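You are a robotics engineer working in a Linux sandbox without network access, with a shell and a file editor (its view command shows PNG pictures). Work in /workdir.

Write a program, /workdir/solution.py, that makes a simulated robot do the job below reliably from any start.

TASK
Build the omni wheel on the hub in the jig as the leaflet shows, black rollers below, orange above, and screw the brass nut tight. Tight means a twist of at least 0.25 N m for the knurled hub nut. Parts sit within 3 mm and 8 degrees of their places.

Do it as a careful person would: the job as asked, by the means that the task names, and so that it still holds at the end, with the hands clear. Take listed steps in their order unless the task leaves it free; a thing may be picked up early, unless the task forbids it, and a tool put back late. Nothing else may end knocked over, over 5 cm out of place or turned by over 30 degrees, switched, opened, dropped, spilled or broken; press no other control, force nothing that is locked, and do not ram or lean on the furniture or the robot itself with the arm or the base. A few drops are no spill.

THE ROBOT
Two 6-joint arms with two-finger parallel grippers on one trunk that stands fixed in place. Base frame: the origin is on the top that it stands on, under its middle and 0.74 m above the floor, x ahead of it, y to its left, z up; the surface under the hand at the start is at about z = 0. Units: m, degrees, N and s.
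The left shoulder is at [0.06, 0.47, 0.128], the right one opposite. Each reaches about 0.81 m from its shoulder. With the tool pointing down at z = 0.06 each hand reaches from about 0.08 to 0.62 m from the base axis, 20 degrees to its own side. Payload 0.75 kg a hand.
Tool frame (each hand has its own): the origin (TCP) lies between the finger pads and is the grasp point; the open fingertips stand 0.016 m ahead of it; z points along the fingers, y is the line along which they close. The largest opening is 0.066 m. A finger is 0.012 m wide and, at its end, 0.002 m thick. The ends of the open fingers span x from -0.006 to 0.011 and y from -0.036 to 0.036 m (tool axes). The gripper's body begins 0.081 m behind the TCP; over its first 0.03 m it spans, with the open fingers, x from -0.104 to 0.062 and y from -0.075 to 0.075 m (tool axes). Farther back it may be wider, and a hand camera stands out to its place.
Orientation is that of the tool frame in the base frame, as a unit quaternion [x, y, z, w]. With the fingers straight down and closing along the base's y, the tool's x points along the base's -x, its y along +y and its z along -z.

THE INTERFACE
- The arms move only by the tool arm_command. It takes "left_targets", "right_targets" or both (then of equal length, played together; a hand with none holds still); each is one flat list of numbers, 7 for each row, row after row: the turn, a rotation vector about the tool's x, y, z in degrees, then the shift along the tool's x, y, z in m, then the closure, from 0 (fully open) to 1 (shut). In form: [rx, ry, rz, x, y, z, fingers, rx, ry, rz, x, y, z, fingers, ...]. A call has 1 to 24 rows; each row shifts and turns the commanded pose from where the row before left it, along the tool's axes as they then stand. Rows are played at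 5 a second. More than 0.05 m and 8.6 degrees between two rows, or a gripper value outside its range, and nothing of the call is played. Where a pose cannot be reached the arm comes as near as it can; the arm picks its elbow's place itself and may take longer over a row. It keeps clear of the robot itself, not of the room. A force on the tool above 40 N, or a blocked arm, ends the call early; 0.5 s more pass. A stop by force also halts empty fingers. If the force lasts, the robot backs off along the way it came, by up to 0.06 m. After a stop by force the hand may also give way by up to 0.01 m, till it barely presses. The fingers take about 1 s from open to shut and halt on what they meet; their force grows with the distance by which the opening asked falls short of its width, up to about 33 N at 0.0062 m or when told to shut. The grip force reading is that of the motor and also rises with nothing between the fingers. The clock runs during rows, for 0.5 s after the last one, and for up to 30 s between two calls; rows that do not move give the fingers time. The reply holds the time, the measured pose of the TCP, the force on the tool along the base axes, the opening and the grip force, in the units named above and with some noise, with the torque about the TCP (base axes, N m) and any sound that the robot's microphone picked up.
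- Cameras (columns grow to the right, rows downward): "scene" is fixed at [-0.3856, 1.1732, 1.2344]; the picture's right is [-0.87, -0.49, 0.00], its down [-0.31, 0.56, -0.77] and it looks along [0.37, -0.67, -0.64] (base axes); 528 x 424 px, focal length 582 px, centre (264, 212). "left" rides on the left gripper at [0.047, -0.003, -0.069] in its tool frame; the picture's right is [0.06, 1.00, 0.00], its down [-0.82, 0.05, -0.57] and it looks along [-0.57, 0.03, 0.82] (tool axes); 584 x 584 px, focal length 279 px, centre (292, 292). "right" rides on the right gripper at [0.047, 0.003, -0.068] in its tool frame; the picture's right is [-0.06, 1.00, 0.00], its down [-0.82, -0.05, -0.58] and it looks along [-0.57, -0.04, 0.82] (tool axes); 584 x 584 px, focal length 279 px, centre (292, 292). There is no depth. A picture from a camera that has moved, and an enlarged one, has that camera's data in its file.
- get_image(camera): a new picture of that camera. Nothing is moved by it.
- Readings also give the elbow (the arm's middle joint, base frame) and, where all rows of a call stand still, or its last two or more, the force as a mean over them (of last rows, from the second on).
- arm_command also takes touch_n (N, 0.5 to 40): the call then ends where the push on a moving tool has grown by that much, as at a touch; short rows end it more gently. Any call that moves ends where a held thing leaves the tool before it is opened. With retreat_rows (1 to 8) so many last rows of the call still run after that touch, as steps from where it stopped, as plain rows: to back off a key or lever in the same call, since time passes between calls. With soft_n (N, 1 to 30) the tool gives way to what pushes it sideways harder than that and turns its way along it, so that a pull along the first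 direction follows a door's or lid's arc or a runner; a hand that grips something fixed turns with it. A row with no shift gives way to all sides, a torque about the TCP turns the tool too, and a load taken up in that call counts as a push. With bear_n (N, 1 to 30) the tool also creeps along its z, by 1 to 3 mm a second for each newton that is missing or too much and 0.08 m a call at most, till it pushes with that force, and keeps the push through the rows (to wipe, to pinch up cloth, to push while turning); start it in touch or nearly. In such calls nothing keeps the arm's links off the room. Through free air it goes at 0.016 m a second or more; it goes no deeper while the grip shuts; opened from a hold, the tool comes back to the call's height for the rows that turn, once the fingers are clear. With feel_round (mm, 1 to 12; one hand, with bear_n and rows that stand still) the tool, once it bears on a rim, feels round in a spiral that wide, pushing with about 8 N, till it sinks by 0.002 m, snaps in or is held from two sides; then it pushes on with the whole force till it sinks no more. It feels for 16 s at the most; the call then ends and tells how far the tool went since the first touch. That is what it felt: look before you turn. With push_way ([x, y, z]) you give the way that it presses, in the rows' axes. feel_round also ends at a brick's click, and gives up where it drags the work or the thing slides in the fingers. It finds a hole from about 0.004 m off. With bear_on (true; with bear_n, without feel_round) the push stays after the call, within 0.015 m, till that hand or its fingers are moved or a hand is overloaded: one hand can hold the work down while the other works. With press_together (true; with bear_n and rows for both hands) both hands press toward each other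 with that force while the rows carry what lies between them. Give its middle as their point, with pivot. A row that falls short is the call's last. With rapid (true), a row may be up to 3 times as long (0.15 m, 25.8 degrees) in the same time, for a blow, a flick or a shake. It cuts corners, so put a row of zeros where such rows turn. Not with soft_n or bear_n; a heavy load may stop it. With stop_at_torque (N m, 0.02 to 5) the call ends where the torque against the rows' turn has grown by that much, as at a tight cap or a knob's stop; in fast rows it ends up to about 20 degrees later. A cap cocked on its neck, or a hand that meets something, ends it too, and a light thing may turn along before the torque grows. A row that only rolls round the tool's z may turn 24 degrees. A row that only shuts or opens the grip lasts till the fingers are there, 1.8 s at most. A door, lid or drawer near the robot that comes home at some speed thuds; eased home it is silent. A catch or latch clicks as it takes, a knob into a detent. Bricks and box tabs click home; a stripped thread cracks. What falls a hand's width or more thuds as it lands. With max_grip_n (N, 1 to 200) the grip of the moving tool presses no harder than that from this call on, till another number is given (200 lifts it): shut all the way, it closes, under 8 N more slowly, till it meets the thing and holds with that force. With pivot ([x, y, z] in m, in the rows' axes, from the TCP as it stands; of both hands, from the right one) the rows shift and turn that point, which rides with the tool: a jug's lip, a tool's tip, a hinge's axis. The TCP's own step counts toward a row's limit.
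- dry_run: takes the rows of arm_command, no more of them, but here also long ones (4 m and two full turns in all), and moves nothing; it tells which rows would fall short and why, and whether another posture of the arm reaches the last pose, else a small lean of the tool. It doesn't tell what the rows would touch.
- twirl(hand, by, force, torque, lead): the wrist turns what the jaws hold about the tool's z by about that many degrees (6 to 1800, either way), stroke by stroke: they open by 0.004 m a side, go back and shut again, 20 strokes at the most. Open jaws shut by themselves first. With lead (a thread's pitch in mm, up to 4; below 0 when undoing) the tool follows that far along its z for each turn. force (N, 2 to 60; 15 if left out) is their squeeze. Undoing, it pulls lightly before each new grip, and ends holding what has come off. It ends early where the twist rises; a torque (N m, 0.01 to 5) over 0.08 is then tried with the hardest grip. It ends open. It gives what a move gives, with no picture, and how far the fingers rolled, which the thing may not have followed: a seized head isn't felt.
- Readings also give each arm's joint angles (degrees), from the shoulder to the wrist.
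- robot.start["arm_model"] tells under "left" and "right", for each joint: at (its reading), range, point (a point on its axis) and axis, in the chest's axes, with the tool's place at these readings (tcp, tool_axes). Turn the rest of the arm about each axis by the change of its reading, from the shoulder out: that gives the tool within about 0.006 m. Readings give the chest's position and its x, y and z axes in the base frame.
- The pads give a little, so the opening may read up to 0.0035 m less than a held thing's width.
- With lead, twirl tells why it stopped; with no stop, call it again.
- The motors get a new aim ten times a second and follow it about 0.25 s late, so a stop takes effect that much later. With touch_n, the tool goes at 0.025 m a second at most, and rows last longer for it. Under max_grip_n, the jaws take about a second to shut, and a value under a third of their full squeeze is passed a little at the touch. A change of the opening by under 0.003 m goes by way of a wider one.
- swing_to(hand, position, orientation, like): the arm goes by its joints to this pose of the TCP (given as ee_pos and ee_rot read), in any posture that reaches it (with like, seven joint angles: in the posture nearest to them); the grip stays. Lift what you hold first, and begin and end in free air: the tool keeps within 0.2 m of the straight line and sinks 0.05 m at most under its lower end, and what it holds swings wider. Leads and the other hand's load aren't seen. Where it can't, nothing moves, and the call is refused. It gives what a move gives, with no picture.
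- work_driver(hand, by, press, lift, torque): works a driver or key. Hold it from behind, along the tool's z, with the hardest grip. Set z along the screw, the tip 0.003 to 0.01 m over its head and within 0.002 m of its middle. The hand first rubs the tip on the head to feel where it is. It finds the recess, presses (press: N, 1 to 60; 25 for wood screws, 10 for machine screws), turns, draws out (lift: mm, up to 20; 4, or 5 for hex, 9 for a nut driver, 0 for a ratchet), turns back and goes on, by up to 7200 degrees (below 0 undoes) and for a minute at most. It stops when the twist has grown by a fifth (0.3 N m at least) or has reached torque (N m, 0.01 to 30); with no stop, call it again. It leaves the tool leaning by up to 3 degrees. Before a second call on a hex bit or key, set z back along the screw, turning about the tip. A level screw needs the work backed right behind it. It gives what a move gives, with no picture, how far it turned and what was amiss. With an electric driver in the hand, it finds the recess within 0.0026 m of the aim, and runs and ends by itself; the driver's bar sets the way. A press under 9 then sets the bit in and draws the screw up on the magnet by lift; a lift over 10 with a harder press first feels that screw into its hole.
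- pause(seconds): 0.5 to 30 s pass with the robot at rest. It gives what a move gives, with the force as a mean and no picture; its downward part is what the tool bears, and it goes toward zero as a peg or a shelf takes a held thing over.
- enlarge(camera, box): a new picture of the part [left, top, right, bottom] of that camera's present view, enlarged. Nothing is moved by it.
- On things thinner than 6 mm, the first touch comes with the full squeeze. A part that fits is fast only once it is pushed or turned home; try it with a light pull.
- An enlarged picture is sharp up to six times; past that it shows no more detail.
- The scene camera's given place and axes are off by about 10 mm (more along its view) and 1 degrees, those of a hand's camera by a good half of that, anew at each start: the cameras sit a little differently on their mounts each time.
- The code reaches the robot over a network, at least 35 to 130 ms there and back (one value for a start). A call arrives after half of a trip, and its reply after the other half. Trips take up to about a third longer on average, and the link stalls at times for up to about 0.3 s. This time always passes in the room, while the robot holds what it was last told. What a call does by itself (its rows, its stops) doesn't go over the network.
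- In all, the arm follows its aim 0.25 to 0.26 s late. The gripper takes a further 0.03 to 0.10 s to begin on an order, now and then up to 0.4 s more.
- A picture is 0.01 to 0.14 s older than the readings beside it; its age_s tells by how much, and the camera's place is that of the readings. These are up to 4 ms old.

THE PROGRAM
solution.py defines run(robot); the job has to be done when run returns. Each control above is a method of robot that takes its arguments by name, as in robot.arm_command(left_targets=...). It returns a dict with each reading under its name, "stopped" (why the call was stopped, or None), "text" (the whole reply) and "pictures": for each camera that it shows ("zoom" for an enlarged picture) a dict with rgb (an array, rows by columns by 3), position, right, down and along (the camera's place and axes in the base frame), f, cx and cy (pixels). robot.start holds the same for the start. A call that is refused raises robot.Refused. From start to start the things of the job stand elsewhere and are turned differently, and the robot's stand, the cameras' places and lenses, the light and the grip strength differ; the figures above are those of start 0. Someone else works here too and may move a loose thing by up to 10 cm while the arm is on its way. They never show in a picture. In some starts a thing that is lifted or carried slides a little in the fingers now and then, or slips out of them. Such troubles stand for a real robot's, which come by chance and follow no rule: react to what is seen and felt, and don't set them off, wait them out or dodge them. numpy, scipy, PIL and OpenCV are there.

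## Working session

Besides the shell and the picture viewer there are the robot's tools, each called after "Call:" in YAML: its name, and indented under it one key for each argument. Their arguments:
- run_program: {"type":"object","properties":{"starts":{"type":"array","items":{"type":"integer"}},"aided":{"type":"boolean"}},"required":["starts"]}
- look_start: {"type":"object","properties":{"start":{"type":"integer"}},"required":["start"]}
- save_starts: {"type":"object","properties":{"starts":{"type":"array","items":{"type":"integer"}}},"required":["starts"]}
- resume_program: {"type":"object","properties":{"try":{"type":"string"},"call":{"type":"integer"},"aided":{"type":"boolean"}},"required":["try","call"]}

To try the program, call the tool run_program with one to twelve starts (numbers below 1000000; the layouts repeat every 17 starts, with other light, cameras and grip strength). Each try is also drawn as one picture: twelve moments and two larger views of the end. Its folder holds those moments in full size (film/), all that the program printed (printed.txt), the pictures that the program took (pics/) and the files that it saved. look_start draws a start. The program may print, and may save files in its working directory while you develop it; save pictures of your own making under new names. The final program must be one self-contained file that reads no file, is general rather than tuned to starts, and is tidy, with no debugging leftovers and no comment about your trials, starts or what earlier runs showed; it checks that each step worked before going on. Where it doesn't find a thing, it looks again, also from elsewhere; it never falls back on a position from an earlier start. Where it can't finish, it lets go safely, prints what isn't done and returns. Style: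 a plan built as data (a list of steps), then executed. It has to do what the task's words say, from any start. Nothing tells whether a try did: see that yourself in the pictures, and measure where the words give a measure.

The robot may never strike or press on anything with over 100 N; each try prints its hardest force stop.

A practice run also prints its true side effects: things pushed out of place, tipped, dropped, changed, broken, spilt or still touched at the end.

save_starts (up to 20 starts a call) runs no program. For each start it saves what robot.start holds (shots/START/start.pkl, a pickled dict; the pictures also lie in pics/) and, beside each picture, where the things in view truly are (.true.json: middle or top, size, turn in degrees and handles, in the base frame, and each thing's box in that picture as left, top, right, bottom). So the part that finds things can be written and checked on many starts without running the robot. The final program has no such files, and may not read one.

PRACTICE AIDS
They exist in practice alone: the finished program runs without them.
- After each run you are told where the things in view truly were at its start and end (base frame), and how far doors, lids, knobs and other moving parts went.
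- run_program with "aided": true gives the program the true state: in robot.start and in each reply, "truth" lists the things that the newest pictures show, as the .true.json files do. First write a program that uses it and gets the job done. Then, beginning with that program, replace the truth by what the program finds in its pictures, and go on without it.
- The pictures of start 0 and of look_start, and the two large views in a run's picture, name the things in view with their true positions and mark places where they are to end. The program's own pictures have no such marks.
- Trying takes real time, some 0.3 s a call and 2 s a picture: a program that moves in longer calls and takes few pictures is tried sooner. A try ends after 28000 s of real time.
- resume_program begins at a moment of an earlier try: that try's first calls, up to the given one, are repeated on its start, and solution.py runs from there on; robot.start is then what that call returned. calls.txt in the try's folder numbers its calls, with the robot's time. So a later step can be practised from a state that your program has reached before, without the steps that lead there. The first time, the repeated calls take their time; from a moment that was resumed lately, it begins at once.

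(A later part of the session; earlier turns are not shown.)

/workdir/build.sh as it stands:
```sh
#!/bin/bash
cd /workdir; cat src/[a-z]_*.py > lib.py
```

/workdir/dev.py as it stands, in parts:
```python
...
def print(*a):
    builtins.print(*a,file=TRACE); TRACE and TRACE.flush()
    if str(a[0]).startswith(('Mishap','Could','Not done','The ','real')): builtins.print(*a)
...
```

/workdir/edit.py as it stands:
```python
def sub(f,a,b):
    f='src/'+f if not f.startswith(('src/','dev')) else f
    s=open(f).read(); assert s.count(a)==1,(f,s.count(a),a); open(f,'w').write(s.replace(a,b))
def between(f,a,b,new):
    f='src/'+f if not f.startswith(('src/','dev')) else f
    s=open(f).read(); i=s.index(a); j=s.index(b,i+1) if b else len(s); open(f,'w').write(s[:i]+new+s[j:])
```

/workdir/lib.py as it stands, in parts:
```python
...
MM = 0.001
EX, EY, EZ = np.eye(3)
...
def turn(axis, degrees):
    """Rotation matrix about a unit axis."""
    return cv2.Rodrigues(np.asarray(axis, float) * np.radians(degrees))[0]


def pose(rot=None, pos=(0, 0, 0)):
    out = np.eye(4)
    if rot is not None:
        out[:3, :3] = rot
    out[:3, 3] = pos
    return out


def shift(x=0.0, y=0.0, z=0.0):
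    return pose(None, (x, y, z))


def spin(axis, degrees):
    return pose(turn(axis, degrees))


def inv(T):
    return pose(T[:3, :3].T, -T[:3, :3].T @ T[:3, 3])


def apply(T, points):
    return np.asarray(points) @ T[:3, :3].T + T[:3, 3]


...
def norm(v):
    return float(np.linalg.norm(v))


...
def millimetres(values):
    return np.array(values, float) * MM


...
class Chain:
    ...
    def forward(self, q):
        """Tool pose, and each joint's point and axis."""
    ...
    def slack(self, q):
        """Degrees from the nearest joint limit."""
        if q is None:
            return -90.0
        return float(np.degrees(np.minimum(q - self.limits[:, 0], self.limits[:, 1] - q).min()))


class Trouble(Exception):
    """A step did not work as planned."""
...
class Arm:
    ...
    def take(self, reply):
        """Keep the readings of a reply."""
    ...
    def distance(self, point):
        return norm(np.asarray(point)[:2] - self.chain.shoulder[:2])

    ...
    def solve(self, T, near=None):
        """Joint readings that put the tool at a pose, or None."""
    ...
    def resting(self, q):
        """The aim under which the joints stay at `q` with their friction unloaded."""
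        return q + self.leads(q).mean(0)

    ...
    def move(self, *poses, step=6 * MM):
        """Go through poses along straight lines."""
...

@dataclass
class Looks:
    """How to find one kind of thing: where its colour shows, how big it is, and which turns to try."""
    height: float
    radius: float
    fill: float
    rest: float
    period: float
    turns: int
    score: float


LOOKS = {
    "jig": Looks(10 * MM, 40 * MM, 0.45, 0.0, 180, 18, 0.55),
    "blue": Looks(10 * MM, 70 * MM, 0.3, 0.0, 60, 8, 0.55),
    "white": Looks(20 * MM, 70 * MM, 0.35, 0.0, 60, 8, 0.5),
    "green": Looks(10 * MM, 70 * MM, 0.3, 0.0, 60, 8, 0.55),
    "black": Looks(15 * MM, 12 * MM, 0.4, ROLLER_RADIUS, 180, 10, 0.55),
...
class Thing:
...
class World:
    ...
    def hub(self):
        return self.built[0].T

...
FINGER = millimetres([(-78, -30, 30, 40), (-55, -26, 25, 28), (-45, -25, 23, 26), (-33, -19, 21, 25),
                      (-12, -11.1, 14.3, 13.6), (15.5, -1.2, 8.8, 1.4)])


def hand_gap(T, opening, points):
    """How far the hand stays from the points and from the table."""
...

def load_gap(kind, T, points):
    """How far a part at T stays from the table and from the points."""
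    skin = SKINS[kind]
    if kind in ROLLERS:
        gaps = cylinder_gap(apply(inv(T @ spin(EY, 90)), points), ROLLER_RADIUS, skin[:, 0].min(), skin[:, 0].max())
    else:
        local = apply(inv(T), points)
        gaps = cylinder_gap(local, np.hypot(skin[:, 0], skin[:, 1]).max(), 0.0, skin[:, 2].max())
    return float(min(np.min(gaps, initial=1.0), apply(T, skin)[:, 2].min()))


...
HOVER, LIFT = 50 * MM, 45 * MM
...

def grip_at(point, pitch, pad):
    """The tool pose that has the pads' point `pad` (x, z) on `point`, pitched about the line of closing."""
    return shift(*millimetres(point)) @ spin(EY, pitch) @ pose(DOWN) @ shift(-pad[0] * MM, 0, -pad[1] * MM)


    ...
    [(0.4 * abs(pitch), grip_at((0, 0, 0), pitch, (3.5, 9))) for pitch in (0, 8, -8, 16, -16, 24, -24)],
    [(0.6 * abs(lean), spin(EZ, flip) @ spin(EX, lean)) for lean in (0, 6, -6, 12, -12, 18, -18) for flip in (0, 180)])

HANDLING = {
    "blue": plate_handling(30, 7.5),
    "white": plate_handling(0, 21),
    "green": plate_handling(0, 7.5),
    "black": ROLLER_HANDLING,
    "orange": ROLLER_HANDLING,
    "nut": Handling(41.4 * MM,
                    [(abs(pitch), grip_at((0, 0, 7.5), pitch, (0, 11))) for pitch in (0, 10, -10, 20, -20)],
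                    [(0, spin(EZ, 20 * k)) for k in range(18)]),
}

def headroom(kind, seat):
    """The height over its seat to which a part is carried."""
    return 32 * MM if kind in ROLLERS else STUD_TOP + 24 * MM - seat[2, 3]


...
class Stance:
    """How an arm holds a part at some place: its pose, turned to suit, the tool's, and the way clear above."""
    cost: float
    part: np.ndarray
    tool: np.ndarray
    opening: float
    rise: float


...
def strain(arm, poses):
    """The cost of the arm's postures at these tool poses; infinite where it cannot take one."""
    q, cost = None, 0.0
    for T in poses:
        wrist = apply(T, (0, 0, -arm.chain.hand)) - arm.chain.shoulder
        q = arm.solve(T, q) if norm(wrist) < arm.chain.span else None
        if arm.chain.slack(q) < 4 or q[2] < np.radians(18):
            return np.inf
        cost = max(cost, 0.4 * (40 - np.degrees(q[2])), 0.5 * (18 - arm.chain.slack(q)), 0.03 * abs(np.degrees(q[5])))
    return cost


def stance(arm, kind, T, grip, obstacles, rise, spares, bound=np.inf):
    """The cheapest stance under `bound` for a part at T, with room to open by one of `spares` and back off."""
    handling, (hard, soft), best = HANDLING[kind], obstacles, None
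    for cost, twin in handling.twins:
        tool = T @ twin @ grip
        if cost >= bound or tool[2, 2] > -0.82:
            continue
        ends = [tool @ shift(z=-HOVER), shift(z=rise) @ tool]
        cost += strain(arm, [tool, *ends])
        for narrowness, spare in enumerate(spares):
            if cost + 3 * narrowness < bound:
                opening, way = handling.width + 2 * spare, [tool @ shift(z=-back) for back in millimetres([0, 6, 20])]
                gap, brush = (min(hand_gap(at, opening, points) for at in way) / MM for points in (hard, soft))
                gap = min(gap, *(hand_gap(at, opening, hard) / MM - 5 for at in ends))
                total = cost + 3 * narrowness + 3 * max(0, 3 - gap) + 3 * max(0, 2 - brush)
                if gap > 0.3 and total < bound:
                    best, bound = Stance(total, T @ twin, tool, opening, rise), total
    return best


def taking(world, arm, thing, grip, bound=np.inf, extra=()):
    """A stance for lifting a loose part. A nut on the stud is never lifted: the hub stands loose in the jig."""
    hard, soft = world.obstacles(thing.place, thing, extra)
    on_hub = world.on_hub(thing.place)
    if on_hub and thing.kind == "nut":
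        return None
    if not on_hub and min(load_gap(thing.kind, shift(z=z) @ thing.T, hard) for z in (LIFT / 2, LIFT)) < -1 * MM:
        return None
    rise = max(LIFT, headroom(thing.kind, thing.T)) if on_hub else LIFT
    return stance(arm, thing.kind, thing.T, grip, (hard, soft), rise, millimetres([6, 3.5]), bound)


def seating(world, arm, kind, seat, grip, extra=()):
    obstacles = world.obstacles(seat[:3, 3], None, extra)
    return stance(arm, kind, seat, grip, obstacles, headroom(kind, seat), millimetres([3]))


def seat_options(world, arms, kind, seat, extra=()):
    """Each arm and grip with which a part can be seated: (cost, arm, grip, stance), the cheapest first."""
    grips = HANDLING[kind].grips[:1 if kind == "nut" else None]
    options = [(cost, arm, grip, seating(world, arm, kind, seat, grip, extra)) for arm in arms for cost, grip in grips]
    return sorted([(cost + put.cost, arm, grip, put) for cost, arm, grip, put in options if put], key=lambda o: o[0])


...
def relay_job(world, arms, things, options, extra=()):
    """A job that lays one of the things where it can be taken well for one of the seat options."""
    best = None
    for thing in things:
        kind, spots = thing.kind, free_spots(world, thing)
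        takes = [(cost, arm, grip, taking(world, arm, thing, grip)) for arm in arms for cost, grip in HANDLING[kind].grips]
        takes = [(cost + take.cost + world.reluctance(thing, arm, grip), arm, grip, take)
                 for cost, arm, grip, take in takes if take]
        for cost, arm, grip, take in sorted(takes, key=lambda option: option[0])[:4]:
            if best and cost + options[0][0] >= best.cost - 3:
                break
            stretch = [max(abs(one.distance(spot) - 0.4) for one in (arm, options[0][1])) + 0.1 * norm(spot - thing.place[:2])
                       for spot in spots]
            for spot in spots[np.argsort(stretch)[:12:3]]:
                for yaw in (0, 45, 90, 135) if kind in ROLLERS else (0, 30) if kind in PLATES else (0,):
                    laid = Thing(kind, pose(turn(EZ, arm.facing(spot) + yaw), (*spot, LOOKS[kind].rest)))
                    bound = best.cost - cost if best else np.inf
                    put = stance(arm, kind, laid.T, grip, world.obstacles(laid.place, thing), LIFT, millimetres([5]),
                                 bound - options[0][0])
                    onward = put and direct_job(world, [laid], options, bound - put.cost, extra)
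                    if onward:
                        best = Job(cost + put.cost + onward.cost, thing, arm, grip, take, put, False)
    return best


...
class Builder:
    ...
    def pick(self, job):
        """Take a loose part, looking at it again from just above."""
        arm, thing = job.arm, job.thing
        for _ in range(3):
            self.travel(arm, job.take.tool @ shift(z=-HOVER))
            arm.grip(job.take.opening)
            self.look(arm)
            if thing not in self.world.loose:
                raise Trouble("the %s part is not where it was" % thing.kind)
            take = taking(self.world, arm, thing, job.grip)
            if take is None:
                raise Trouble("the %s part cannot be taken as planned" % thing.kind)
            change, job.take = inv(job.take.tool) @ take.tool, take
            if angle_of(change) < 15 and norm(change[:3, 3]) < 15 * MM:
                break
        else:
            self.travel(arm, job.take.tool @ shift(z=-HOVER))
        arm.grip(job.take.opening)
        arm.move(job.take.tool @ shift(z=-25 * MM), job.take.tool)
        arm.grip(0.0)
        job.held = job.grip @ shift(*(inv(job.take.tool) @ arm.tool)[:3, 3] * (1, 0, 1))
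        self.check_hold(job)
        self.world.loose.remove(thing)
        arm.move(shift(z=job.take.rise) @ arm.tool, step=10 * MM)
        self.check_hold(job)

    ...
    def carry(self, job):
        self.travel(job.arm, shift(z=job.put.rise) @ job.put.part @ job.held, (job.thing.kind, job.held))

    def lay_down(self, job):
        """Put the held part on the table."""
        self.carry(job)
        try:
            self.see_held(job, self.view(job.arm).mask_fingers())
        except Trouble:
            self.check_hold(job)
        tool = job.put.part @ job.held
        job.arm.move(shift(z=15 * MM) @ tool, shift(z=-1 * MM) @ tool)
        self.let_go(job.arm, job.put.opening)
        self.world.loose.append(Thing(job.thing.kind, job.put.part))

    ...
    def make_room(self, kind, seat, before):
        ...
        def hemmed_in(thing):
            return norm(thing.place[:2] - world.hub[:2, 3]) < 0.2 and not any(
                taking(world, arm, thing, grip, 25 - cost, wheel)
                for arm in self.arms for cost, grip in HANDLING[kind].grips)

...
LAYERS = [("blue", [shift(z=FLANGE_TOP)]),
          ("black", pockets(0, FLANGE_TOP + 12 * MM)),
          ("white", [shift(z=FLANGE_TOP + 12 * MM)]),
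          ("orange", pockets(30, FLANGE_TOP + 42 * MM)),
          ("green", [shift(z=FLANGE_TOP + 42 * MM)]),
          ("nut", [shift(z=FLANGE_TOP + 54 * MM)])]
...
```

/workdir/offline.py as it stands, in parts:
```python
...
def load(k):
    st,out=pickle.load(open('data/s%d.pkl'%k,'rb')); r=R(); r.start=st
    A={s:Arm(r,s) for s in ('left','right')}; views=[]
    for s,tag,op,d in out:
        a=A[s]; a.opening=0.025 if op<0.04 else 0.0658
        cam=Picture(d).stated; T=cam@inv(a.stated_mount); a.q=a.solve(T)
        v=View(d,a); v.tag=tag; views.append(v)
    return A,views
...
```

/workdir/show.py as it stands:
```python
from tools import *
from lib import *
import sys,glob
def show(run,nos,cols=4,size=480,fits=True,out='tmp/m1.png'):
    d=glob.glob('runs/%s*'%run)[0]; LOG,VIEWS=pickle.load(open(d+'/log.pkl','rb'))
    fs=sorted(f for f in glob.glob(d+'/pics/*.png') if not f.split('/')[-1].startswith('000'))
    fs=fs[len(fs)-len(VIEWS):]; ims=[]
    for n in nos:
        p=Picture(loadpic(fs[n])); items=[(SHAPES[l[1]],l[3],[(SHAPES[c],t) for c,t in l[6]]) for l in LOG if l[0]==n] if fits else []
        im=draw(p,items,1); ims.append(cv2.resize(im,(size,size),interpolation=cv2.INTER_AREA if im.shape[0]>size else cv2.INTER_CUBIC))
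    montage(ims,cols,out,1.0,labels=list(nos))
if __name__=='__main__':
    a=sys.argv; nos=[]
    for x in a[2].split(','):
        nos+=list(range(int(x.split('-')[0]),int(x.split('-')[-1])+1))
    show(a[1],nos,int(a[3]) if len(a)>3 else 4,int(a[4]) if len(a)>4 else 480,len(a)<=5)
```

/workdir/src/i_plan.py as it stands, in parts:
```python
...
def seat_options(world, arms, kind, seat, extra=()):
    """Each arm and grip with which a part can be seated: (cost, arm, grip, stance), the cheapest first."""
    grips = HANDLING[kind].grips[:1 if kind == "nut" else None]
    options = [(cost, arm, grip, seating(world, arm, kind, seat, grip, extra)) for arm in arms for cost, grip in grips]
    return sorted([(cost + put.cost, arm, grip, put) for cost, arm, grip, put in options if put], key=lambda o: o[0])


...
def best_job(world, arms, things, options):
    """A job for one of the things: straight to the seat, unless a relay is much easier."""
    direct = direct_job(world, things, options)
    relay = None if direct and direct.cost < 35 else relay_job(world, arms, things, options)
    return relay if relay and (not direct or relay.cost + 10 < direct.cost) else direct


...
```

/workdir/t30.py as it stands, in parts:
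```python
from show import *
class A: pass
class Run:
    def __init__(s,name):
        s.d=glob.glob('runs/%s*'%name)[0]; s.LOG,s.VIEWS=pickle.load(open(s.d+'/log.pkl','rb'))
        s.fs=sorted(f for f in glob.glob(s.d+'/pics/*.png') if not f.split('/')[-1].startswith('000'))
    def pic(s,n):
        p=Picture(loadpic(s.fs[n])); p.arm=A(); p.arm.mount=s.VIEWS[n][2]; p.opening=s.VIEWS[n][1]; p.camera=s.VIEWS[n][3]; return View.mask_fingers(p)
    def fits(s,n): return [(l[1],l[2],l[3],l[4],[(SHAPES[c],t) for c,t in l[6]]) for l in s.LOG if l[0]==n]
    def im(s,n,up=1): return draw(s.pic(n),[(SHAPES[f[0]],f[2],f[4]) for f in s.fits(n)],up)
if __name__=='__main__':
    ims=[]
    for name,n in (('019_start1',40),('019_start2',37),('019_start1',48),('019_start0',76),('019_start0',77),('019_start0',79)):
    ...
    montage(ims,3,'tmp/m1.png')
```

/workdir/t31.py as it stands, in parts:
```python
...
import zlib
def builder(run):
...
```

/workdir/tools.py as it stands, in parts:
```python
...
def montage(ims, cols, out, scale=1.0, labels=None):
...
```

```bash
cd /workdir; export OMP_NUM_THREADS=1 OPENBLAS_NUM_THREADS=1; cp -r src tmp/src_025; python - <<'E'
from edit import *
sub('src/h_world.py','''                      (-12, -11.1, 14.3, 13.6), (15.5, -1.2, 8.8, 1.4)])
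''','''                      (-12, -11.1, 14.3, 13.6), (15.5, -1.2, 8.8, 1.4)])
# The robot keeps the fingers out of these balls (x, y, z, radius) at the right arm's foot, mirrored at the left's.
FOOT_BALLS = millimetres([(33, -24, 54, 81), (38, 27, 54, 75), (-19, 30, 54, 84)])
''')
sub('src/h_world.py','''def load_gap(''','''def foot_gap(arm, T, opening):
    """How far the fingers stay from the balls at the arm's foot, on their way in to a pose."""
    corners = np.array([(x, side * (opening / 2 + thick), z - back) for z, *edges, thick in FINGER
                        for x in edges for side in (1, -1) for back in millimetres([0, 15, 30, 50])])
    commanded = arm.chain.forward(arm.resting(arm.solve(T)))[0]
    points = (apply(commanded, corners) - arm.chain.shoulder * (1, 1, 0)) * (1, -arm.sign, 1)
    return float((np.linalg.norm(points[:, None] - FOOT_BALLS[:, :3], axis=2) - FOOT_BALLS[:, 3]).min())


def load_gap(''')
between('src/i_plan.py','@dataclass\nclass Handling','def grip_at','''@dataclass
class Handling:
    """How to hold one kind of part. `grips` are tool poses in its frame; `twins` are turns that leave it the same.

    `odd_grips` only serve to move it on the table. All come with costs.
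    """
    width: float
    grips: list
    twins: list
    odd_grips: tuple = ()

    @property
    def all_grips(self):
        return [*self.grips, *self.odd_grips]


''')
sub('src/i_plan.py','''for lean in (0, 6, -6, 12, -12, 18, -18) for flip in (0, 180)])
''','''for lean in (0, 6, -6, 12, -12, 18, -18) for flip in (0, 180)],
    tuple((0.4 * pitch + 4, grip_at((8, 0, 0), pitch, (3.5, 9))) for pitch in (20, 32)))
''')
sub('src/i_plan.py','''    "nut": Handling(41.4 * MM,
                    [(abs(pitch), grip_at((0, 0, 7.5), pitch, (0, 11))) for pitch in (0, 10, -10, 20, -20)],
                    [(0, spin(EZ, 20 * k)) for k in range(18)]),
''','''    "nut": Handling(41.4 * MM, [(0, grip_at((0, 0, 7.5), 0, (0, 11)))], [(0, spin(EZ, 20 * k)) for k in range(18)],
                    tuple((abs(pitch), grip_at((0, 0, 7.5), pitch, (0, 11))) for pitch in (10, -10, 20, -20))),
''')
sub('src/i_plan.py','''and the way clear above."""
    cost: float
    part: np.ndarray
    tool: np.ndarray
    opening: float
    rise: float
''','''and the shift that lifts it clear."""
    cost: float
    part: np.ndarray
    tool: np.ndarray
    opening: float
    rise: np.ndarray
''')
sub('src/i_plan.py','''        cost = max(cost, 0.4 * (40 - np.degrees(q[2])), 0.5 * (18 - arm.chain.slack(q)), 0.03 * abs(np.degrees(q[5])))
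''','''        elbow, roll = np.degrees(q[[2, 5]])
        cost = max(cost, 0.4 * (40 - elbow), 0.8 * (elbow - 149), 0.5 * (18 - arm.chain.slack(q)), 0.03 * abs(roll))
''')
between('src/i_plan.py','def stance(','def taking','''def stance(arm, kind, T, grip, obstacles, height, spares, bound=np.inf):
    """The cheapest stance under `bound` for a part at T, with room to open by one of `spares` and to back off.

    The part is lifted straight up by `height`; beside the arm's foot it is drawn out along the fingers.
    """
    handling, (hard, soft), best = HANDLING[kind], obstacles, None
    by_foot = arm.distance(T[:3, 3]) < 0.21
    for cost, twin in handling.twins:
        tool = T @ twin @ grip
        if cost >= bound or tool[2, 2] > -0.82:
            continue
        rise = -HOVER * tool[:3, 2] if by_foot else height * EZ
        way, ends = [tool @ shift(z=-back) for back in millimetres([0, 6, 20])], [tool @ shift(z=-HOVER), shift(*rise) @ tool]
        cost += strain(arm, [tool, *ends])
        for narrowness, spare in enumerate(spares):
            if cost + 3 * narrowness < bound:
                opening = handling.width + 2 * spare
                gap, brush = (min(hand_gap(at, opening, points) for at in way) / MM for points in (hard, soft))
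                gap = min(gap, *(hand_gap(at, opening, hard) / MM - 5 for at in ends))
                foot = foot_gap(arm, tool, opening) / MM if by_foot else np.inf
                total = cost + 3 * (narrowness + max(0, 3 - gap) + max(0, 2 - brush) + max(0, 8 - foot))
                if gap > 0.3 and foot > -4 and total < bound:
                    best, bound = Stance(total, T @ twin, tool, opening, rise), total
    return best


''')
sub('src/i_plan.py','''    rise = max(LIFT, headroom(thing.kind, thing.T)) if on_hub else LIFT
    return stance(arm, thing.kind, thing.T, grip, (hard, soft), rise,''','''    height = max(LIFT, headroom(thing.kind, thing.T)) if on_hub else LIFT
    return stance(arm, thing.kind, thing.T, grip, (hard, soft), height,''')
sub('src/i_plan.py','''    grips = HANDLING[kind].grips[:1 if kind == "nut" else None]
    options = [(cost, arm, grip, seating(world, arm, kind, seat, grip, extra)) for arm in arms for cost, grip in grips]
''','''    options = [(cost, arm, grip, seating(world, arm, kind, seat, grip, extra))
               for arm in arms for cost, grip in HANDLING[kind].grips]
''')
sub('src/i_plan.py','''        takes = [(cost, arm, grip, taking(world, arm, thing, grip)) for arm in arms for cost, grip in HANDLING[kind].grips]
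''','''        takes = [(cost, arm, grip, taking(world, arm, thing, grip))
                 for arm in arms for cost, grip in HANDLING[kind].all_grips]
''')
sub('src/j_steps.py','''        arm.move(job.take.tool @ shift(z=-25 * MM), job.take.tool)
        arm.grip(0.0)
''','''        arm.move(job.take.tool @ shift(z=-25 * MM), job.take.tool)
        if (inv(job.take.tool) @ arm.tool)[2, 3] < -8 * MM:
            raise Trouble("the hand does not get down to the %s part" % thing.kind)
        arm.grip(0.0)
''')
sub('src/j_steps.py','arm.move(shift(z=job.take.rise) @ arm.tool','arm.move(shift(*job.take.rise) @ arm.tool')
sub('src/j_steps.py','shift(z=job.put.rise) @ job.put.part','shift(*job.put.rise) @ job.put.part')
sub('src/j_steps.py','job.arm.move(shift(z=15 * MM) @ tool, shift(z=-1 * MM) @ tool)','job.arm.move(shift(*job.put.rise / 3) @ tool, shift(z=-1 * MM) @ tool)')
sub('src/j_steps.py','for arm in self.arms for cost, grip in HANDLING[kind].grips)','for arm in self.arms for cost, grip in HANDLING[kind].all_grips)')
E
./build.sh; grep -n "rise\|\.grips" lib.py | cut -c1-170; ls states | wc -l; ls -d runs/*/*.state | sed 's/.*runs.//' | cut -d/ -f1 | tr '\n' ' '
python - <<'E'
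import pickle,glob,numpy as np
from lib import *
d=[]
for f in glob.glob('runs/02[25]*/moves.pkl'):
    M=pickle.load(open(f,'rb'))
    for a,b in zip(M,M[1:]):
        if a[5]<1 and b[5]==1 and b[2][2,3]-b[1][2,3]>0.03: d.append((inv(a[2])@a[3])[2,3]/MM)
print(np.round(np.percentile(d,[0,10,20,25,30,35,50,75,95,100]),1),len(d),np.sort(d)[np.sort(d)>-15][:10])
E
```

```text
162:        rise = np.maximum(ray[:, 2], 1e-6)
163:        first = np.clip((self.low - points[:, 2]) / rise, 0, 1)
164:        last = np.clip((self.high - 0.2 * MM - points[:, 2]) / rise, 0, 1)
1156:        return [*self.grips, *self.odd_grips]
1199:    rise: np.ndarray
1242:        rise = -HOVER * tool[:3, 2] if by_foot else height * EZ
1243:        way, ends = [tool @ shift(z=-back) for back in millimetres([0, 6, 20])], [tool @ shift(z=-HOVER), shift(*rise) @ tool]
1253:                    best, bound = Stance(total, T @ twin, tool, opening, rise), total
1277:               for arm in arms for cost, grip in HANDLING[kind].grips]
1583:        arm.move(shift(*job.take.rise) @ arm.tool, step=10 * MM)
1604:        self.travel(job.arm, shift(*job.put.rise) @ job.put.part @ job.held, (job.thing.kind, job.held))
1614:        job.arm.move(shift(*job.put.rise / 3) @ tool, shift(z=-1 * MM) @ tool)
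1876:        grip, opening = HANDLING["nut"].grips[0][1], HANDLING["nut"].width + 12 * MM
10
019_start0 019_start1 019_start2 019_start3 022_start5 022_start6 025_start18 025_start21 025_start24 025_start25 [-1.9 -1.1 -0.9 -0.8 -0.8 -0.7 -0.5 -0.1  0.7  1.5] 161 [-1.91028064 -1.54364569 -1.49875621 -1.4202778  -1.38667858 -1.35531237
 -1.3480337  -1.33806076 -1.32431632 -1.26223669]
```

```bash
cd /workdir; export OMP_NUM_THREADS=1 OPENBLAS_NUM_THREADS=1; python - <<'E'
from edit import *
sub('src/i_plan.py','''    by_foot = arm.distance(T[:3, 3]) < 0.21
    for cost''','''    for cost''')
sub('src/i_plan.py','''        rise = -HOVER''','''        by_foot = arm.distance(tool[:3, 3]) < 0.21
        rise = -HOVER''')
E
./build.sh; cat > t47.py <<'E'
from t31 import *
import time
b=builder('019_start0'); w=b.world; w.loose=[]; w.board_points=w.board_points[:0]
cases=[(9,.187,.488,33,0),(7,.041,-.338,131,0),(0,.102,-.344,133,0),(5,.067,.336,-48,0),(16,.095,.341,-66,0),(14,.124,-.345,70,0),(1,.122,.339,-15,0),(11,.185,-.38,121,0),(12,.206,-.492,-48,0),(4,.21,-.441,94,24),(4,.21,-.441,94,-24),(13,.191,.545,72,0),(12,.225,.485,81,0)]
for kind,seats in LAYERS:
  if kind=='orange':
    opts=seat_options(w,b.arms,kind,w.hub@seats[5])
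    for L,x,y,yaw,tilt in cases:
        t=time.time(); th=Thing(kind,pose(turn(EZ,yaw)@turn(EY,tilt),(x,y,0.0127+0.005*bool(tilt)))); w.loose=[th]
        j=best_job(w,b.arms,[th],opts)
        if not j: print(L,None); continue
        g=[k for k,(c,gr) in enumerate(HANDLING[kind].all_grips) if gr is j.grip]
        print(L,j.arm.side,'seat' if j.to_seat else 'relay','cost %.0f grip'%j.cost,g,'lean %.0f open %.0f foot %.1f'%(np.degrees(np.arccos(-j.take.tool[2,2])),j.take.opening/MM,foot_gap(j.arm,j.take.tool,j.take.opening)/MM),np.degrees(j.arm.solve(j.take.tool)).round(),'%.1fs'%(time.time()-t))
  w.built+=[Thing(kind,w.hub@s) for s in seats[:5 if kind=='orange' else 6]]
E
python t47.py
```

```text
9 left relay cost 18 grip [8] lean 32 open 37 foot 9.0 [-20.   0. 143.   7.  68.  10.] 4.8s
7 right relay cost 22 grip [8] lean 32 open 37 foot 10.4 [115.   1. 142. -13.  68. -12.] 6.1s
0 right relay cost 30 grip [8] lean 32 open 32 foot 7.6 [ 98.  -1. 146. -19.  67. -29.] 6.4s
5 left seat cost 25 grip [5] lean 25 open 32 foot 8.7 [ 77.  -6. 147.   7.  63.  27.] 1.9s
16 left seat cost 11 grip [3] lean 16 open 37 foot 10.9 [ 72. -13. 151.   2.  57.   7.] 0.7s
14 right relay cost 8 grip [3] lean 16 open 37 foot 25.2 [ 66. -11. 149.  -5.  59.  -5.] 3.4s
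1 left relay cost 21 grip [8] lean 32 open 37 foot 7.2 [ 43.   0. 143.  15.  66.  19.] 5.3s
11 right relay cost 25 grip [1] lean 14 open 32 foot 6.3 [ 45. -11. 149. -10.  57. -75.] 5.0s
12 right relay cost 14 grip [7] lean 20 open 37 foot 11.1 [-21.  -7. 146.   6.  60.  18.] 4.1s
4 right seat cost 33 grip [0] lean 25 open 32 foot 9.2 [ 37.  -9. 149. -23.  61. -46.] 0.2s
4 right relay cost 16 grip [0] lean 30 open 37 foot 7.3 [-12.  -4. 146.  14.  65.  57.] 3.5s
13 left seat cost 25 grip [5] lean 25 open 37 foot 7.3 [-40.  -4. 144.   8.  63.  29.] 1.8s
12 left seat cost 7 grip [0] lean 6 open 37 foot 14.0 [ -4. -16. 152.  -2.  50.  80.] 0.1s
```

```bash
cd /workdir; export OMP_NUM_THREADS=1 OPENBLAS_NUM_THREADS=1; grep -n -B4 "wheel is not seen" runs/025_start18/trace.txt | cut -c1-160 | head -60; cat src/g_sight.py | sed -n 1,140p
```

```text
59-    P v78 (-0.4 0.1 0.2) 2.2deg s0.68/0.82 Fz-1 [-0.5 -0.1 -0.   0.  -0.8  0.1]
60-   judge v79 orange [-0.8  0.5  0.8 -0.1  0.1  0.2] 0.73 0.74 0.87 OK
61-SEAT orange right cost 2 from [ 433.4 -264.8   12.2] lean 1/0 v80 call 268 t606
62-    m v81 (-5.8 2.2 33.2) 1.6deg s0.87/0.83 Fz-3 [-1.2  0.1  0.1  0.  -0.6 -0.5]
63:Mishap: the wheel is not seen in its place
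64-SEAT orange right cost 2 from [  24.1 -204.2   12.5] lean 0/0 v84 call 285 t640
65:Mishap: the wheel is not seen in its place
66-SEAT orange right cost 3 from [ 234.1 -468.4   12.5] lean 2/0 v87 call 300 t670
67-    m v88 (-6.4 1.5 33.2) 2.8deg s0.86/0.82 Fz-3 [-0.2  0.1 -0.9 -0.  -0.7 -0.4]
68:Mishap: the wheel is not seen in its place
69-SEAT orange right cost 8 from [ 432.6 -265.6   12.2] lean 8/8 v91 call 315 t705
70-    m v92 (-8.8 2.5 33.4) 3.9deg s0.86/0.79 Fz-4 [-0.8  0.1  0.5  0.  -1.3 -0.3]
71:Mishap: the wheel is not seen in its place
72-SEAT orange right cost 8 from [  24.4 -204.4   11.7] lean 8/8 v95 call 330 t737
73-    m v96 (-6.0 -2.5 33.9) 3.6deg s0.87/0.82 Fz-2 [-3.3  0.1 -0.2 -0.  -0.9 -0.3]
74:Mishap: the wheel is not seen in its place
75-SEAT orange right cost 9 from [ 233.  -468.9   12.6] lean 8/8 v99 call 347 t774
76:Mishap: the wheel is not seen in its place
77-SEAT orange right cost 11 from [ 433.1 -264.1   11.9] lean 9/8 v102 call 360 t797
78-    m v103 (-8.5 3.6 33.5) 4.2deg s0.86/0.80 Fz-3 [-1.5  0.1  0.4 -0.  -0.2 -0.2]
79:Mishap: the wheel is not seen in its place


# ---------------------------------------------------------------- finding things

CELL = 3 * MM
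TABLE_X, TABLE_Y = np.arange(-0.12, 0.75, CELL), np.arange(-0.75, 0.87, CELL)
TABLE = np.stack(np.meshgrid(TABLE_X, TABLE_Y, indexing="ij"), -1)
ROLLERS, PLATES = ("black", "orange"), ("blue", "white", "green")


@dataclass
class Looks:
    """How to find one kind of thing: where its colour shows, how big it is, and which turns to try."""
    height: float
    radius: float
    fill: float
    rest: float
    period: float
    turns: int
    score: float


LOOKS = {
    "jig": Looks(10 * MM, 40 * MM, 0.45, 0.0, 180, 18, 0.55),
    "blue": Looks(10 * MM, 70 * MM, 0.3, 0.0, 60, 8, 0.55),
    "white": Looks(20 * MM, 70 * MM, 0.35, 0.0, 60, 8, 0.5),
    "green": Looks(10 * MM, 70 * MM, 0.3, 0.0, 60, 8, 0.55),
    "black": Looks(15 * MM, 12 * MM, 0.4, ROLLER_RADIUS, 180, 10, 0.55),
    "orange": Looks(15 * MM, 12 * MM, 0.4, ROLLER_RADIUS, 180, 10, 0.55),
    "nut": Looks(10 * MM, 20 * MM, 0.15, 0.0, 360, 1, 0.55),
}


def table_colour(samples):
    """The table's colour among log colours: the coolest large patch that is neither dark nor vivid."""
    light, warm, green = samples.mean(1), samples[:, 0] - samples[:, 2], samples @ (-0.5, 1, -0.5)
    dull = (light > np.percentile(light, 80) - 0.7) & (warm > -0.6) & (green < 0.2)
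    if dull.sum() > 20:
        samples = samples[dull & (np.abs(warm - np.percentile(warm[dull], 15, method="nearest")) < 0.09)]
    return np.median(samples, 0)


class View(Picture):
    """A picture from a hand's camera, with the fingers masked out."""

    def __init__(self, data, arm):
        super().__init__(data)
        self.arm, self.q, self.opening = arm, arm.q, arm.opening
        self._colours = None

    def mask_fingers(self):
        mask = np.zeros(self.blind.shape, np.uint8)
        for corners in finger_corners(self.opening):
            hull = cv2.convexHull(np.int32(self.pixels(apply(inv(self.arm.mount), corners))))
            cv2.fillConvexPoly(mask, hull, 1)
            cv2.polylines(mask, [hull], True, 1, int(2 * (2 + 0.006 * self.f)))
        self.blind = mask > 0
        return self

    @property
    def camera(self):
        return self.arm.at(self.q) @ self.arm.mount

    def local(self, T):
        return inv(self.camera) @ T

    def from_above(self, image, height):
        """An image laid on the table's grid at a height, and which cells the picture shows from near by."""
        back, eye = inv(self.camera), self.camera[:3, 3]
        lens = np.array([[self.f, 0, self.centre[0]], [0, self.f, self.centre[1]], [0, 0, 1]])
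        plane = np.column_stack([back[:3, 1] * CELL, back[:3, 0] * CELL, apply(back, (*TABLE[0, 0], height))])
        laid, shown = (cv2.warpPerspective(layer.astype(np.float32), lens @ plane, TABLE.shape[1::-1],
                                           flags=cv2.INTER_LINEAR | cv2.WARP_INVERSE_MAP) for layer in (image, ~self.blind))
        x, y, z = TABLE_X[:, None] - eye[0], TABLE_Y[None] - eye[1], height - eye[2]
        ahead = x * back[2, 0] + y * back[2, 1] + z * back[2, 2]
        return laid, (shown > 0.99) & (ahead > 0.03) & (x * x + y * y + z * z < 0.5 ** 2)

    def colours(self):
        """Masks of each kind's colour, judged against the colour of the table."""
        if self._colours is None:
            log = np.log(cv2.GaussianBlur(self.rgb.astype(np.float32), (0, 0), 1.0) + 8)
            laid, shown = self.from_above(log, 0.0)
            samples = laid[shown & (TABLE[..., 0] > 0.08) & (TABLE[..., 0] < 0.5) & (np.abs(TABLE[..., 1]) < 0.6)]
            samples = samples if len(samples) > 200 else log[~self.blind]
            r, g, b = np.moveaxis(log - table_colour(samples), 2, 0)
            light, warm, green = (r + g + b) / 3, r - b, g - (r + b) / 2
            plain = (warm < 0.5) & (np.abs(green) < 0.12)
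            self._colours = {
                "table": (np.abs(warm) < 0.09) & (np.abs(green) < 0.05) & (light > -0.8),
                "wood": (warm > 0.5) & (r - g < 0.55) & (light > -0.6),
                "paper": plain & (warm > 0.08) & (light > -0.25),
                "jig": plain & ((warm > 0.1) | (light < -0.7)),
                "blue": (warm < -0.25) & (green < 0.15),
                "white": plain & ((warm > 0.08) | (light > 0.3)) & (light > -0.7),
                "green": (green > 0.25) & (warm < 0.3),
                "black": plain & (warm > -0.05) & (light < -0.45),
                "orange": (warm > 0.7) & (r - g > 0.55),
                "nut": (warm > 0.4) & (r - g < 0.55) & (green > 0.06),
            }
        return self._colours


def patch_sum(image, radius):
    size = 2 * int(round(0.88 * radius / CELL)) + 1
    return cv2.boxFilter(image.astype(np.float32), -1, (size, size), normalize=False)


def colour_spots(view, kind, floor=0.0):
    """Places on the table where a patch of the kind's colour and size shows, the likeliest first."""
    looks = LOOKS[kind]
    colour, shown = view.from_above(view.colours()[kind], floor + looks.height)
    radii = looks.radius + millimetres([0, 14, 26])
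    (inner, near, far), areas = ([patch_sum(layer, r) for r in radii] for layer in (colour * shown, shown))
    match = inner / max(areas[0].max(), 1) - (far - near) / np.maximum(areas[2] - areas[1], 1)
    spots = []
    while match.max() > looks.fill and len(spots) < (12 if kind in ROLLERS else 3):
        row, col = np.unravel_index(match.argmax(), match.shape)
        spots.append(TABLE[row, col])
        cv2.circle(match, (int(col), int(row)), int(1.6 * looks.radius / CELL), 0, -1)
    return spots


def lying_spread(kind, T):
    """How far a part that lies on the table may be from its expected pose T in the camera's frame."""
    height = 4 if norm(T[:3, 3]) < 0.2 else 1
    return spread(8, 8, height, 0.1, 12, 15) if kind in ROLLERS else spread(8, 8, height, 1.5, 1.5, 8)


def has_colour(view, kind, T):
    """Whether a roller that was fitted at T is of its kind's colour. Other parts are told by their shapes."""
    if kind not in ROLLERS:
        return True
    pixels = view.pixels(apply(T, SKINS[kind] * 0.55))
    pixels = pixels[view.shows(pixels)]
    return len(pixels) > 0 and view.read(view.colours()[kind].astype(np.float32), pixels[None]).mean() > 0.5


def fit_at(view, kind, spot, rough=False, floor=0.0):
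    """Fit a thing of a kind that lies near a spot on the table. `rough`: the arm isn't calibrated yet."""
    looks, shape = LOOKS[kind], SHAPES[kind]
```

```bash
cd /workdir; export OMP_NUM_THREADS=1 OPENBLAS_NUM_THREADS=1; cat src/c_vision.py
```

```text
# ---------------------------------------------------------------- pictures and edge fitting

class Picture:
    """A camera picture. Poses fitted in it are in the camera's frame (right, down, along)."""

    def __init__(self, data):
        self.rgb = np.asarray(data["rgb"])
        self.f, self.centre = float(data["f"]), np.array([data["cx"], data["cy"]], float) - 0.5
        self.size = np.array(self.rgb.shape[1::-1])
        axes = np.column_stack([data["right"], data["down"], data["along"]])
        self.stated = pose(Rotation.from_matrix(axes).as_matrix(), data["position"])
        self.tone = np.sqrt(cv2.GaussianBlur(self.rgb.astype(np.float32), (0, 0), 0.8) + 6.0)
        self.blind = np.zeros(self.rgb.shape[:2], bool)

    def pixels(self, points):
        return points[..., :2] / np.maximum(points[..., 2:], 1e-3) * self.f + self.centre

    def rays(self, pixels):
        flat = (np.asarray(pixels, float) - self.centre) / self.f
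        return np.concatenate([flat, np.ones(flat.shape[:-1] + (1,))], -1)

    def shows(self, pixels, border=3):
        inside = ((pixels >= border) & (pixels <= self.size - 1 - border)).all(-1)
        cell = np.clip(np.rint(pixels).astype(int), 0, self.size - 1)
        return inside & ~self.blind[cell[..., 1], cell[..., 0]]

    def read(self, image, pixels):
        pixels = pixels.astype(np.float32)
        return cv2.remap(image, pixels[..., 0], pixels[..., 1], cv2.INTER_LINEAR, borderMode=cv2.BORDER_REPLICATE)

    @lru_cache(maxsize=3)
    def slopes(self, blur):
        """Edge strength, capped and blurred, for each of eight edge directions."""
        gx, gy = (cv2.Sobel(self.tone, cv2.CV_32F, *d, scale=0.125) for d in ((1, 0), (0, 1)))
        xx, yy, xy = (cv2.transform(v, np.ones((1, 3))) for v in (gx * gx, gy * gy, gx * gy))
        level = (xx + yy) / (xx + yy + 0.2 ** 2) * ~self.blind
        size = np.hypot(2 * xy, xx - yy) + 1e-9
        cosine, sine = (xx - yy) / size, 2 * xy / size
        layers = (np.maximum(cosine * float(np.cos(a)) + sine * float(np.sin(a)), 0) for a in np.arange(8) * np.pi / 4)
        return np.stack([cv2.GaussianBlur(level * (layer * layer - 0.25), (0, 0), blur) for layer in layers])


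def visible_edges(pic, shape, T, covers=(), most=900):
    """Edge points of a shape that the picture shows: own frame, pixels, and pixel normals."""
    eye = inv(T)[:3, 3]
    points, ways = shape.edges(eye)
    seen = apply(T, points)
    pixels = pic.pixels(seen)
    shown = np.flatnonzero(pic.shows(pixels) & (seen[:, 2] > 0.02))
    points, ways, seen, pixels = (v[shown[::len(shown) // most + 1]] for v in (points, ways, seen, pixels))
    keep = ~shape.hides(points, eye)
    for cover, place in covers:
        keep[keep] = ~cover.hides(apply(inv(place), seen[keep]), inv(place)[:3, 3])
    run = unit(pic.pixels(apply(T, points + 1e-4 * ways)) - pixels)[keep]
    return points[keep], pixels[keep], np.column_stack([-run[:, 1], run[:, 0]])


def edge_offsets(pic, pixels, normals, reach):
    """Edges met along each normal: their offsets (px) and strengths, the strongest five."""
    steps = np.arange(-int(reach) - 2, int(reach) + 3, dtype=float)
    line = pixels[:, None] + steps[None, :, None] * normals[:, None]
    side = normals[:, None, ::-1] * (1, -1)
    tone = sum(pic.read(pic.tone, line + k * side) for k in (-1.5, 0.0, 1.5)) / 3
    slope = np.linalg.norm(tone[:, 2:] - tone[:, :-2], axis=2) / 2
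    before, here, after = slope[:, :-2], slope[:, 1:-1], slope[:, 2:]
    peak = (here > before) & (here >= after) & pic.shows(line[:, 2:-2], 1)
    offset = steps[2:-2] + np.clip(0.5 * (before - after) / np.minimum(before - 2 * here + after, -1e-6), -0.5, 0.5)
    strength = np.where(peak & (here > 0.06), here ** 2 / (here ** 2 + 0.22 ** 2), 0.0)
    best = np.argsort(-strength, axis=1)[:, :5]
    return np.take_along_axis(offset, best, 1), np.take_along_axis(strength, best, 1)


class Fit:
    def __init__(self, T, score=0.0, count=0, info=None):
        self.T, self.score, self.count = T, score, count
        self.info = np.zeros((6, 6)) if info is None else info


def slide(pic, shape, T, reach, covers=()):
    """Move a shape across the picture, by up to `reach` metres, to where its edges match best."""
    points, pixels, normals = visible_edges(pic, shape, T, covers, 200)
    if len(points) < 8:
        return Fit(T)
    middle = apply(T, points.mean(0))
    radius = reach * pic.f / middle[2]
    step = max(1, int(radius / 14))
    layers = pic.slopes(max(1.5, float(step)))
    way = np.rint(np.arctan2(normals[:, 1], normals[:, 0]) / np.pi * 8).astype(int) % 8
    grid = np.arange(-int(radius / step + 1), int(radius / step + 1) + 1) * step
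    cell = np.rint(pixels).astype(int)
    cols = np.clip(cell[:, :1] + grid, 0, pic.size[0] - 1)
    rows = np.clip(cell[:, 1:] + grid, 0, pic.size[1] - 1)
    match = layers[way[:, None, None], rows[:, :, None], cols[:, None, :]].mean(0)
    match *= 1 - 0.15 * (grid[:, None] ** 2 + grid[None] ** 2) / grid[-1] ** 2
    row, col = np.unravel_index(match.argmax(), match.shape)
    move = np.array([grid[col], grid[row], 0.0]) * middle[2] / pic.f
    return Fit(pose(T[:3, :3], T[:3, 3] + move), float(match.max()), len(points))


def refine(pic, shape, T, sigma, reach=2.5 * MM, covers=(), prior=None):
    """Fit a shape's edges to the picture's, held to the prior pose by `sigma` (own frame)."""
    prior = T if prior is None else prior
    stiff = np.diag(1 / np.asarray(sigma) ** 2)
    fit = Fit(T)
    for shrink in (1.0, 0.6, 0.35, 0.2, 0.0, 0.0):
        points, pixels, normals = visible_edges(pic, shape, T, covers, 300 if shrink else 900)
        if len(points) < 8:
            return Fit(T)
        scale = pic.f / np.median(apply(T, points)[:, 2])
        fine = max(0.9, 0.25 * MM * scale)
        width = max(fine, shrink * reach * scale)
        offsets, strength = edge_offsets(pic, pixels, normals, 2.5 * width)
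        for _ in range(3):
            seen = apply(T, points)
            miss = offsets - np.einsum("ij,ij->i", pic.pixels(seen) - pixels, normals)[:, None]
            like = strength * np.exp(-0.5 * (miss / width) ** 2)
            pick = like.argmax(1)[:, None]
            miss, weight = np.take_along_axis(miss, pick, 1)[:, 0], like.max(1)
            pull = np.column_stack([normals, -np.einsum("ij,ij->i", normals, seen[:, :2] / seen[:, 2:])])
            pull = (pull * pic.f / seen[:, 2:]) @ T[:3, :3]
            jac = np.hstack([pull, np.cross(points, pull)])
            info = (jac.T * weight) @ jac / (4 * width ** 2)
            push = jac.T @ (weight * miss) / (4 * width ** 2) + stiff @ untwist(inv(T) @ prior)
            T = T @ twist(np.linalg.solve(info + stiff, push))
        fit = Fit(T, float(weight.mean()), len(points), info)
    return fit
```

```bash
cd /workdir; export OMP_NUM_THREADS=1 OPENBLAS_NUM_THREADS=1; grep -n -A8 "^def fit_again" src/g_sight.py; sed -n 79,90p runs/025_start18/trace.txt | cut -c1-150; cat > t48.py <<'E'
from t30 import *
r=Run('025_start18'); ims=[]
for n in (81,82,85,89,93,100):
    print(n,[(f[0],round(f[3],2)) for f in r.fits(n)],[l[5] for l in r.LOG if l[0]==n]); ims.append(cv2.resize(r.im(n),(440,440)))
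montage(ims,3,'tmp/m1.png')
E
python t48.py
```

```text
152:def fit_again(view, shape, T, sigma, reach, covers=()):
153-    """Fit a shape that is expected at T in the camera's frame, give or take `reach`."""
154-    guesses = T, slide(view, shape, T, reach, covers).T
155-    fits = [refine(view, shape, guess, sigma, 2 * MM, covers, T) for guess in guesses]
156-    return refine(view, shape, max(fits, key=lambda fit: fit.score).T, sigma, 1 * MM, covers, T)
157-
158-
159-def in_view(view, kind, T, covers=()):
160-    """The share of a thing's edges that lies in the picture and clear of the fingers and the covers."""
Mishap: the wheel is not seen in its place
SEAT orange right cost 13 from [ 234.1 -468.9   12.7] lean 8/8 v106 call 375 t825
    m v107 (-8.9 2.5 33.5) 4.8deg s0.86/0.76 Fz-2 [ 0.   0.1  0.8 -0.1 -0.1 -0.4]
    P v108 (3.5 0.7 1.0) 3.4deg s0.76/0.43 Fz6 [-0.1  0.1  1.  -0.  -0.3 -0.2]
    P v109 (0.4 -0.1 0.8) 1.1deg s0.74/0.86 Fz4 [-0.1  0.1  1.  -0.  -0.4 -0.2]
   judge v110 orange [ 0.1  0.   1.4 -0.1  0.3 -1.1] 0.75 0.76 0.94 OK
SEAT orange right cost 15 from [  24.4 -201.8   11.7] lean 16/16 v111 call 389 t855
    m v112 (-5.2 1.8 33.7) 3.3deg s0.85/0.84 Fz-2 [-2.2  0.1 -0.2 -0.1 -1.  -0.5]
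    P v113 (3.1 -2.7 0.5) 3.5deg s0.82/0.47 Fz-0 [-2.3  0.1 -0.1 -0.1 -0.7 -0.4]
    P v114 (0.2 1.2 4.9) 3.2deg s0.77/0.84 Fz0 [-2.3  0.1 -0.1 -0.1 -0.9 -0.5]
    P v115 (2.0 -2.8 -1.0) 3.7deg s0.72/0.47 Fz1 [-2.2  0.1 -0.2 -0.2 -0.7 -0.6]
    P v116 (-0.7 1.1 4.5) 3.3deg s0.75/0.81 Fz4 [-2.4  0.1  0.1 -0.1 -1.6 -0.5]
81 [('orange', 0.87), ('white', 0.83)] [77, 121]
82 [('orange', 0.76), ('white', 0.35)] [78, 80]
85 [('orange', 0.89), ('white', 0.36)] [77, 131]
89 [('orange', 0.71), ('white', 0.36)] [77, 83]
93 [('orange', 0.79), ('white', 0.36)] [81, 82]
100 [('orange', 0.84), ('white', 0.35)] [82, 117]
```

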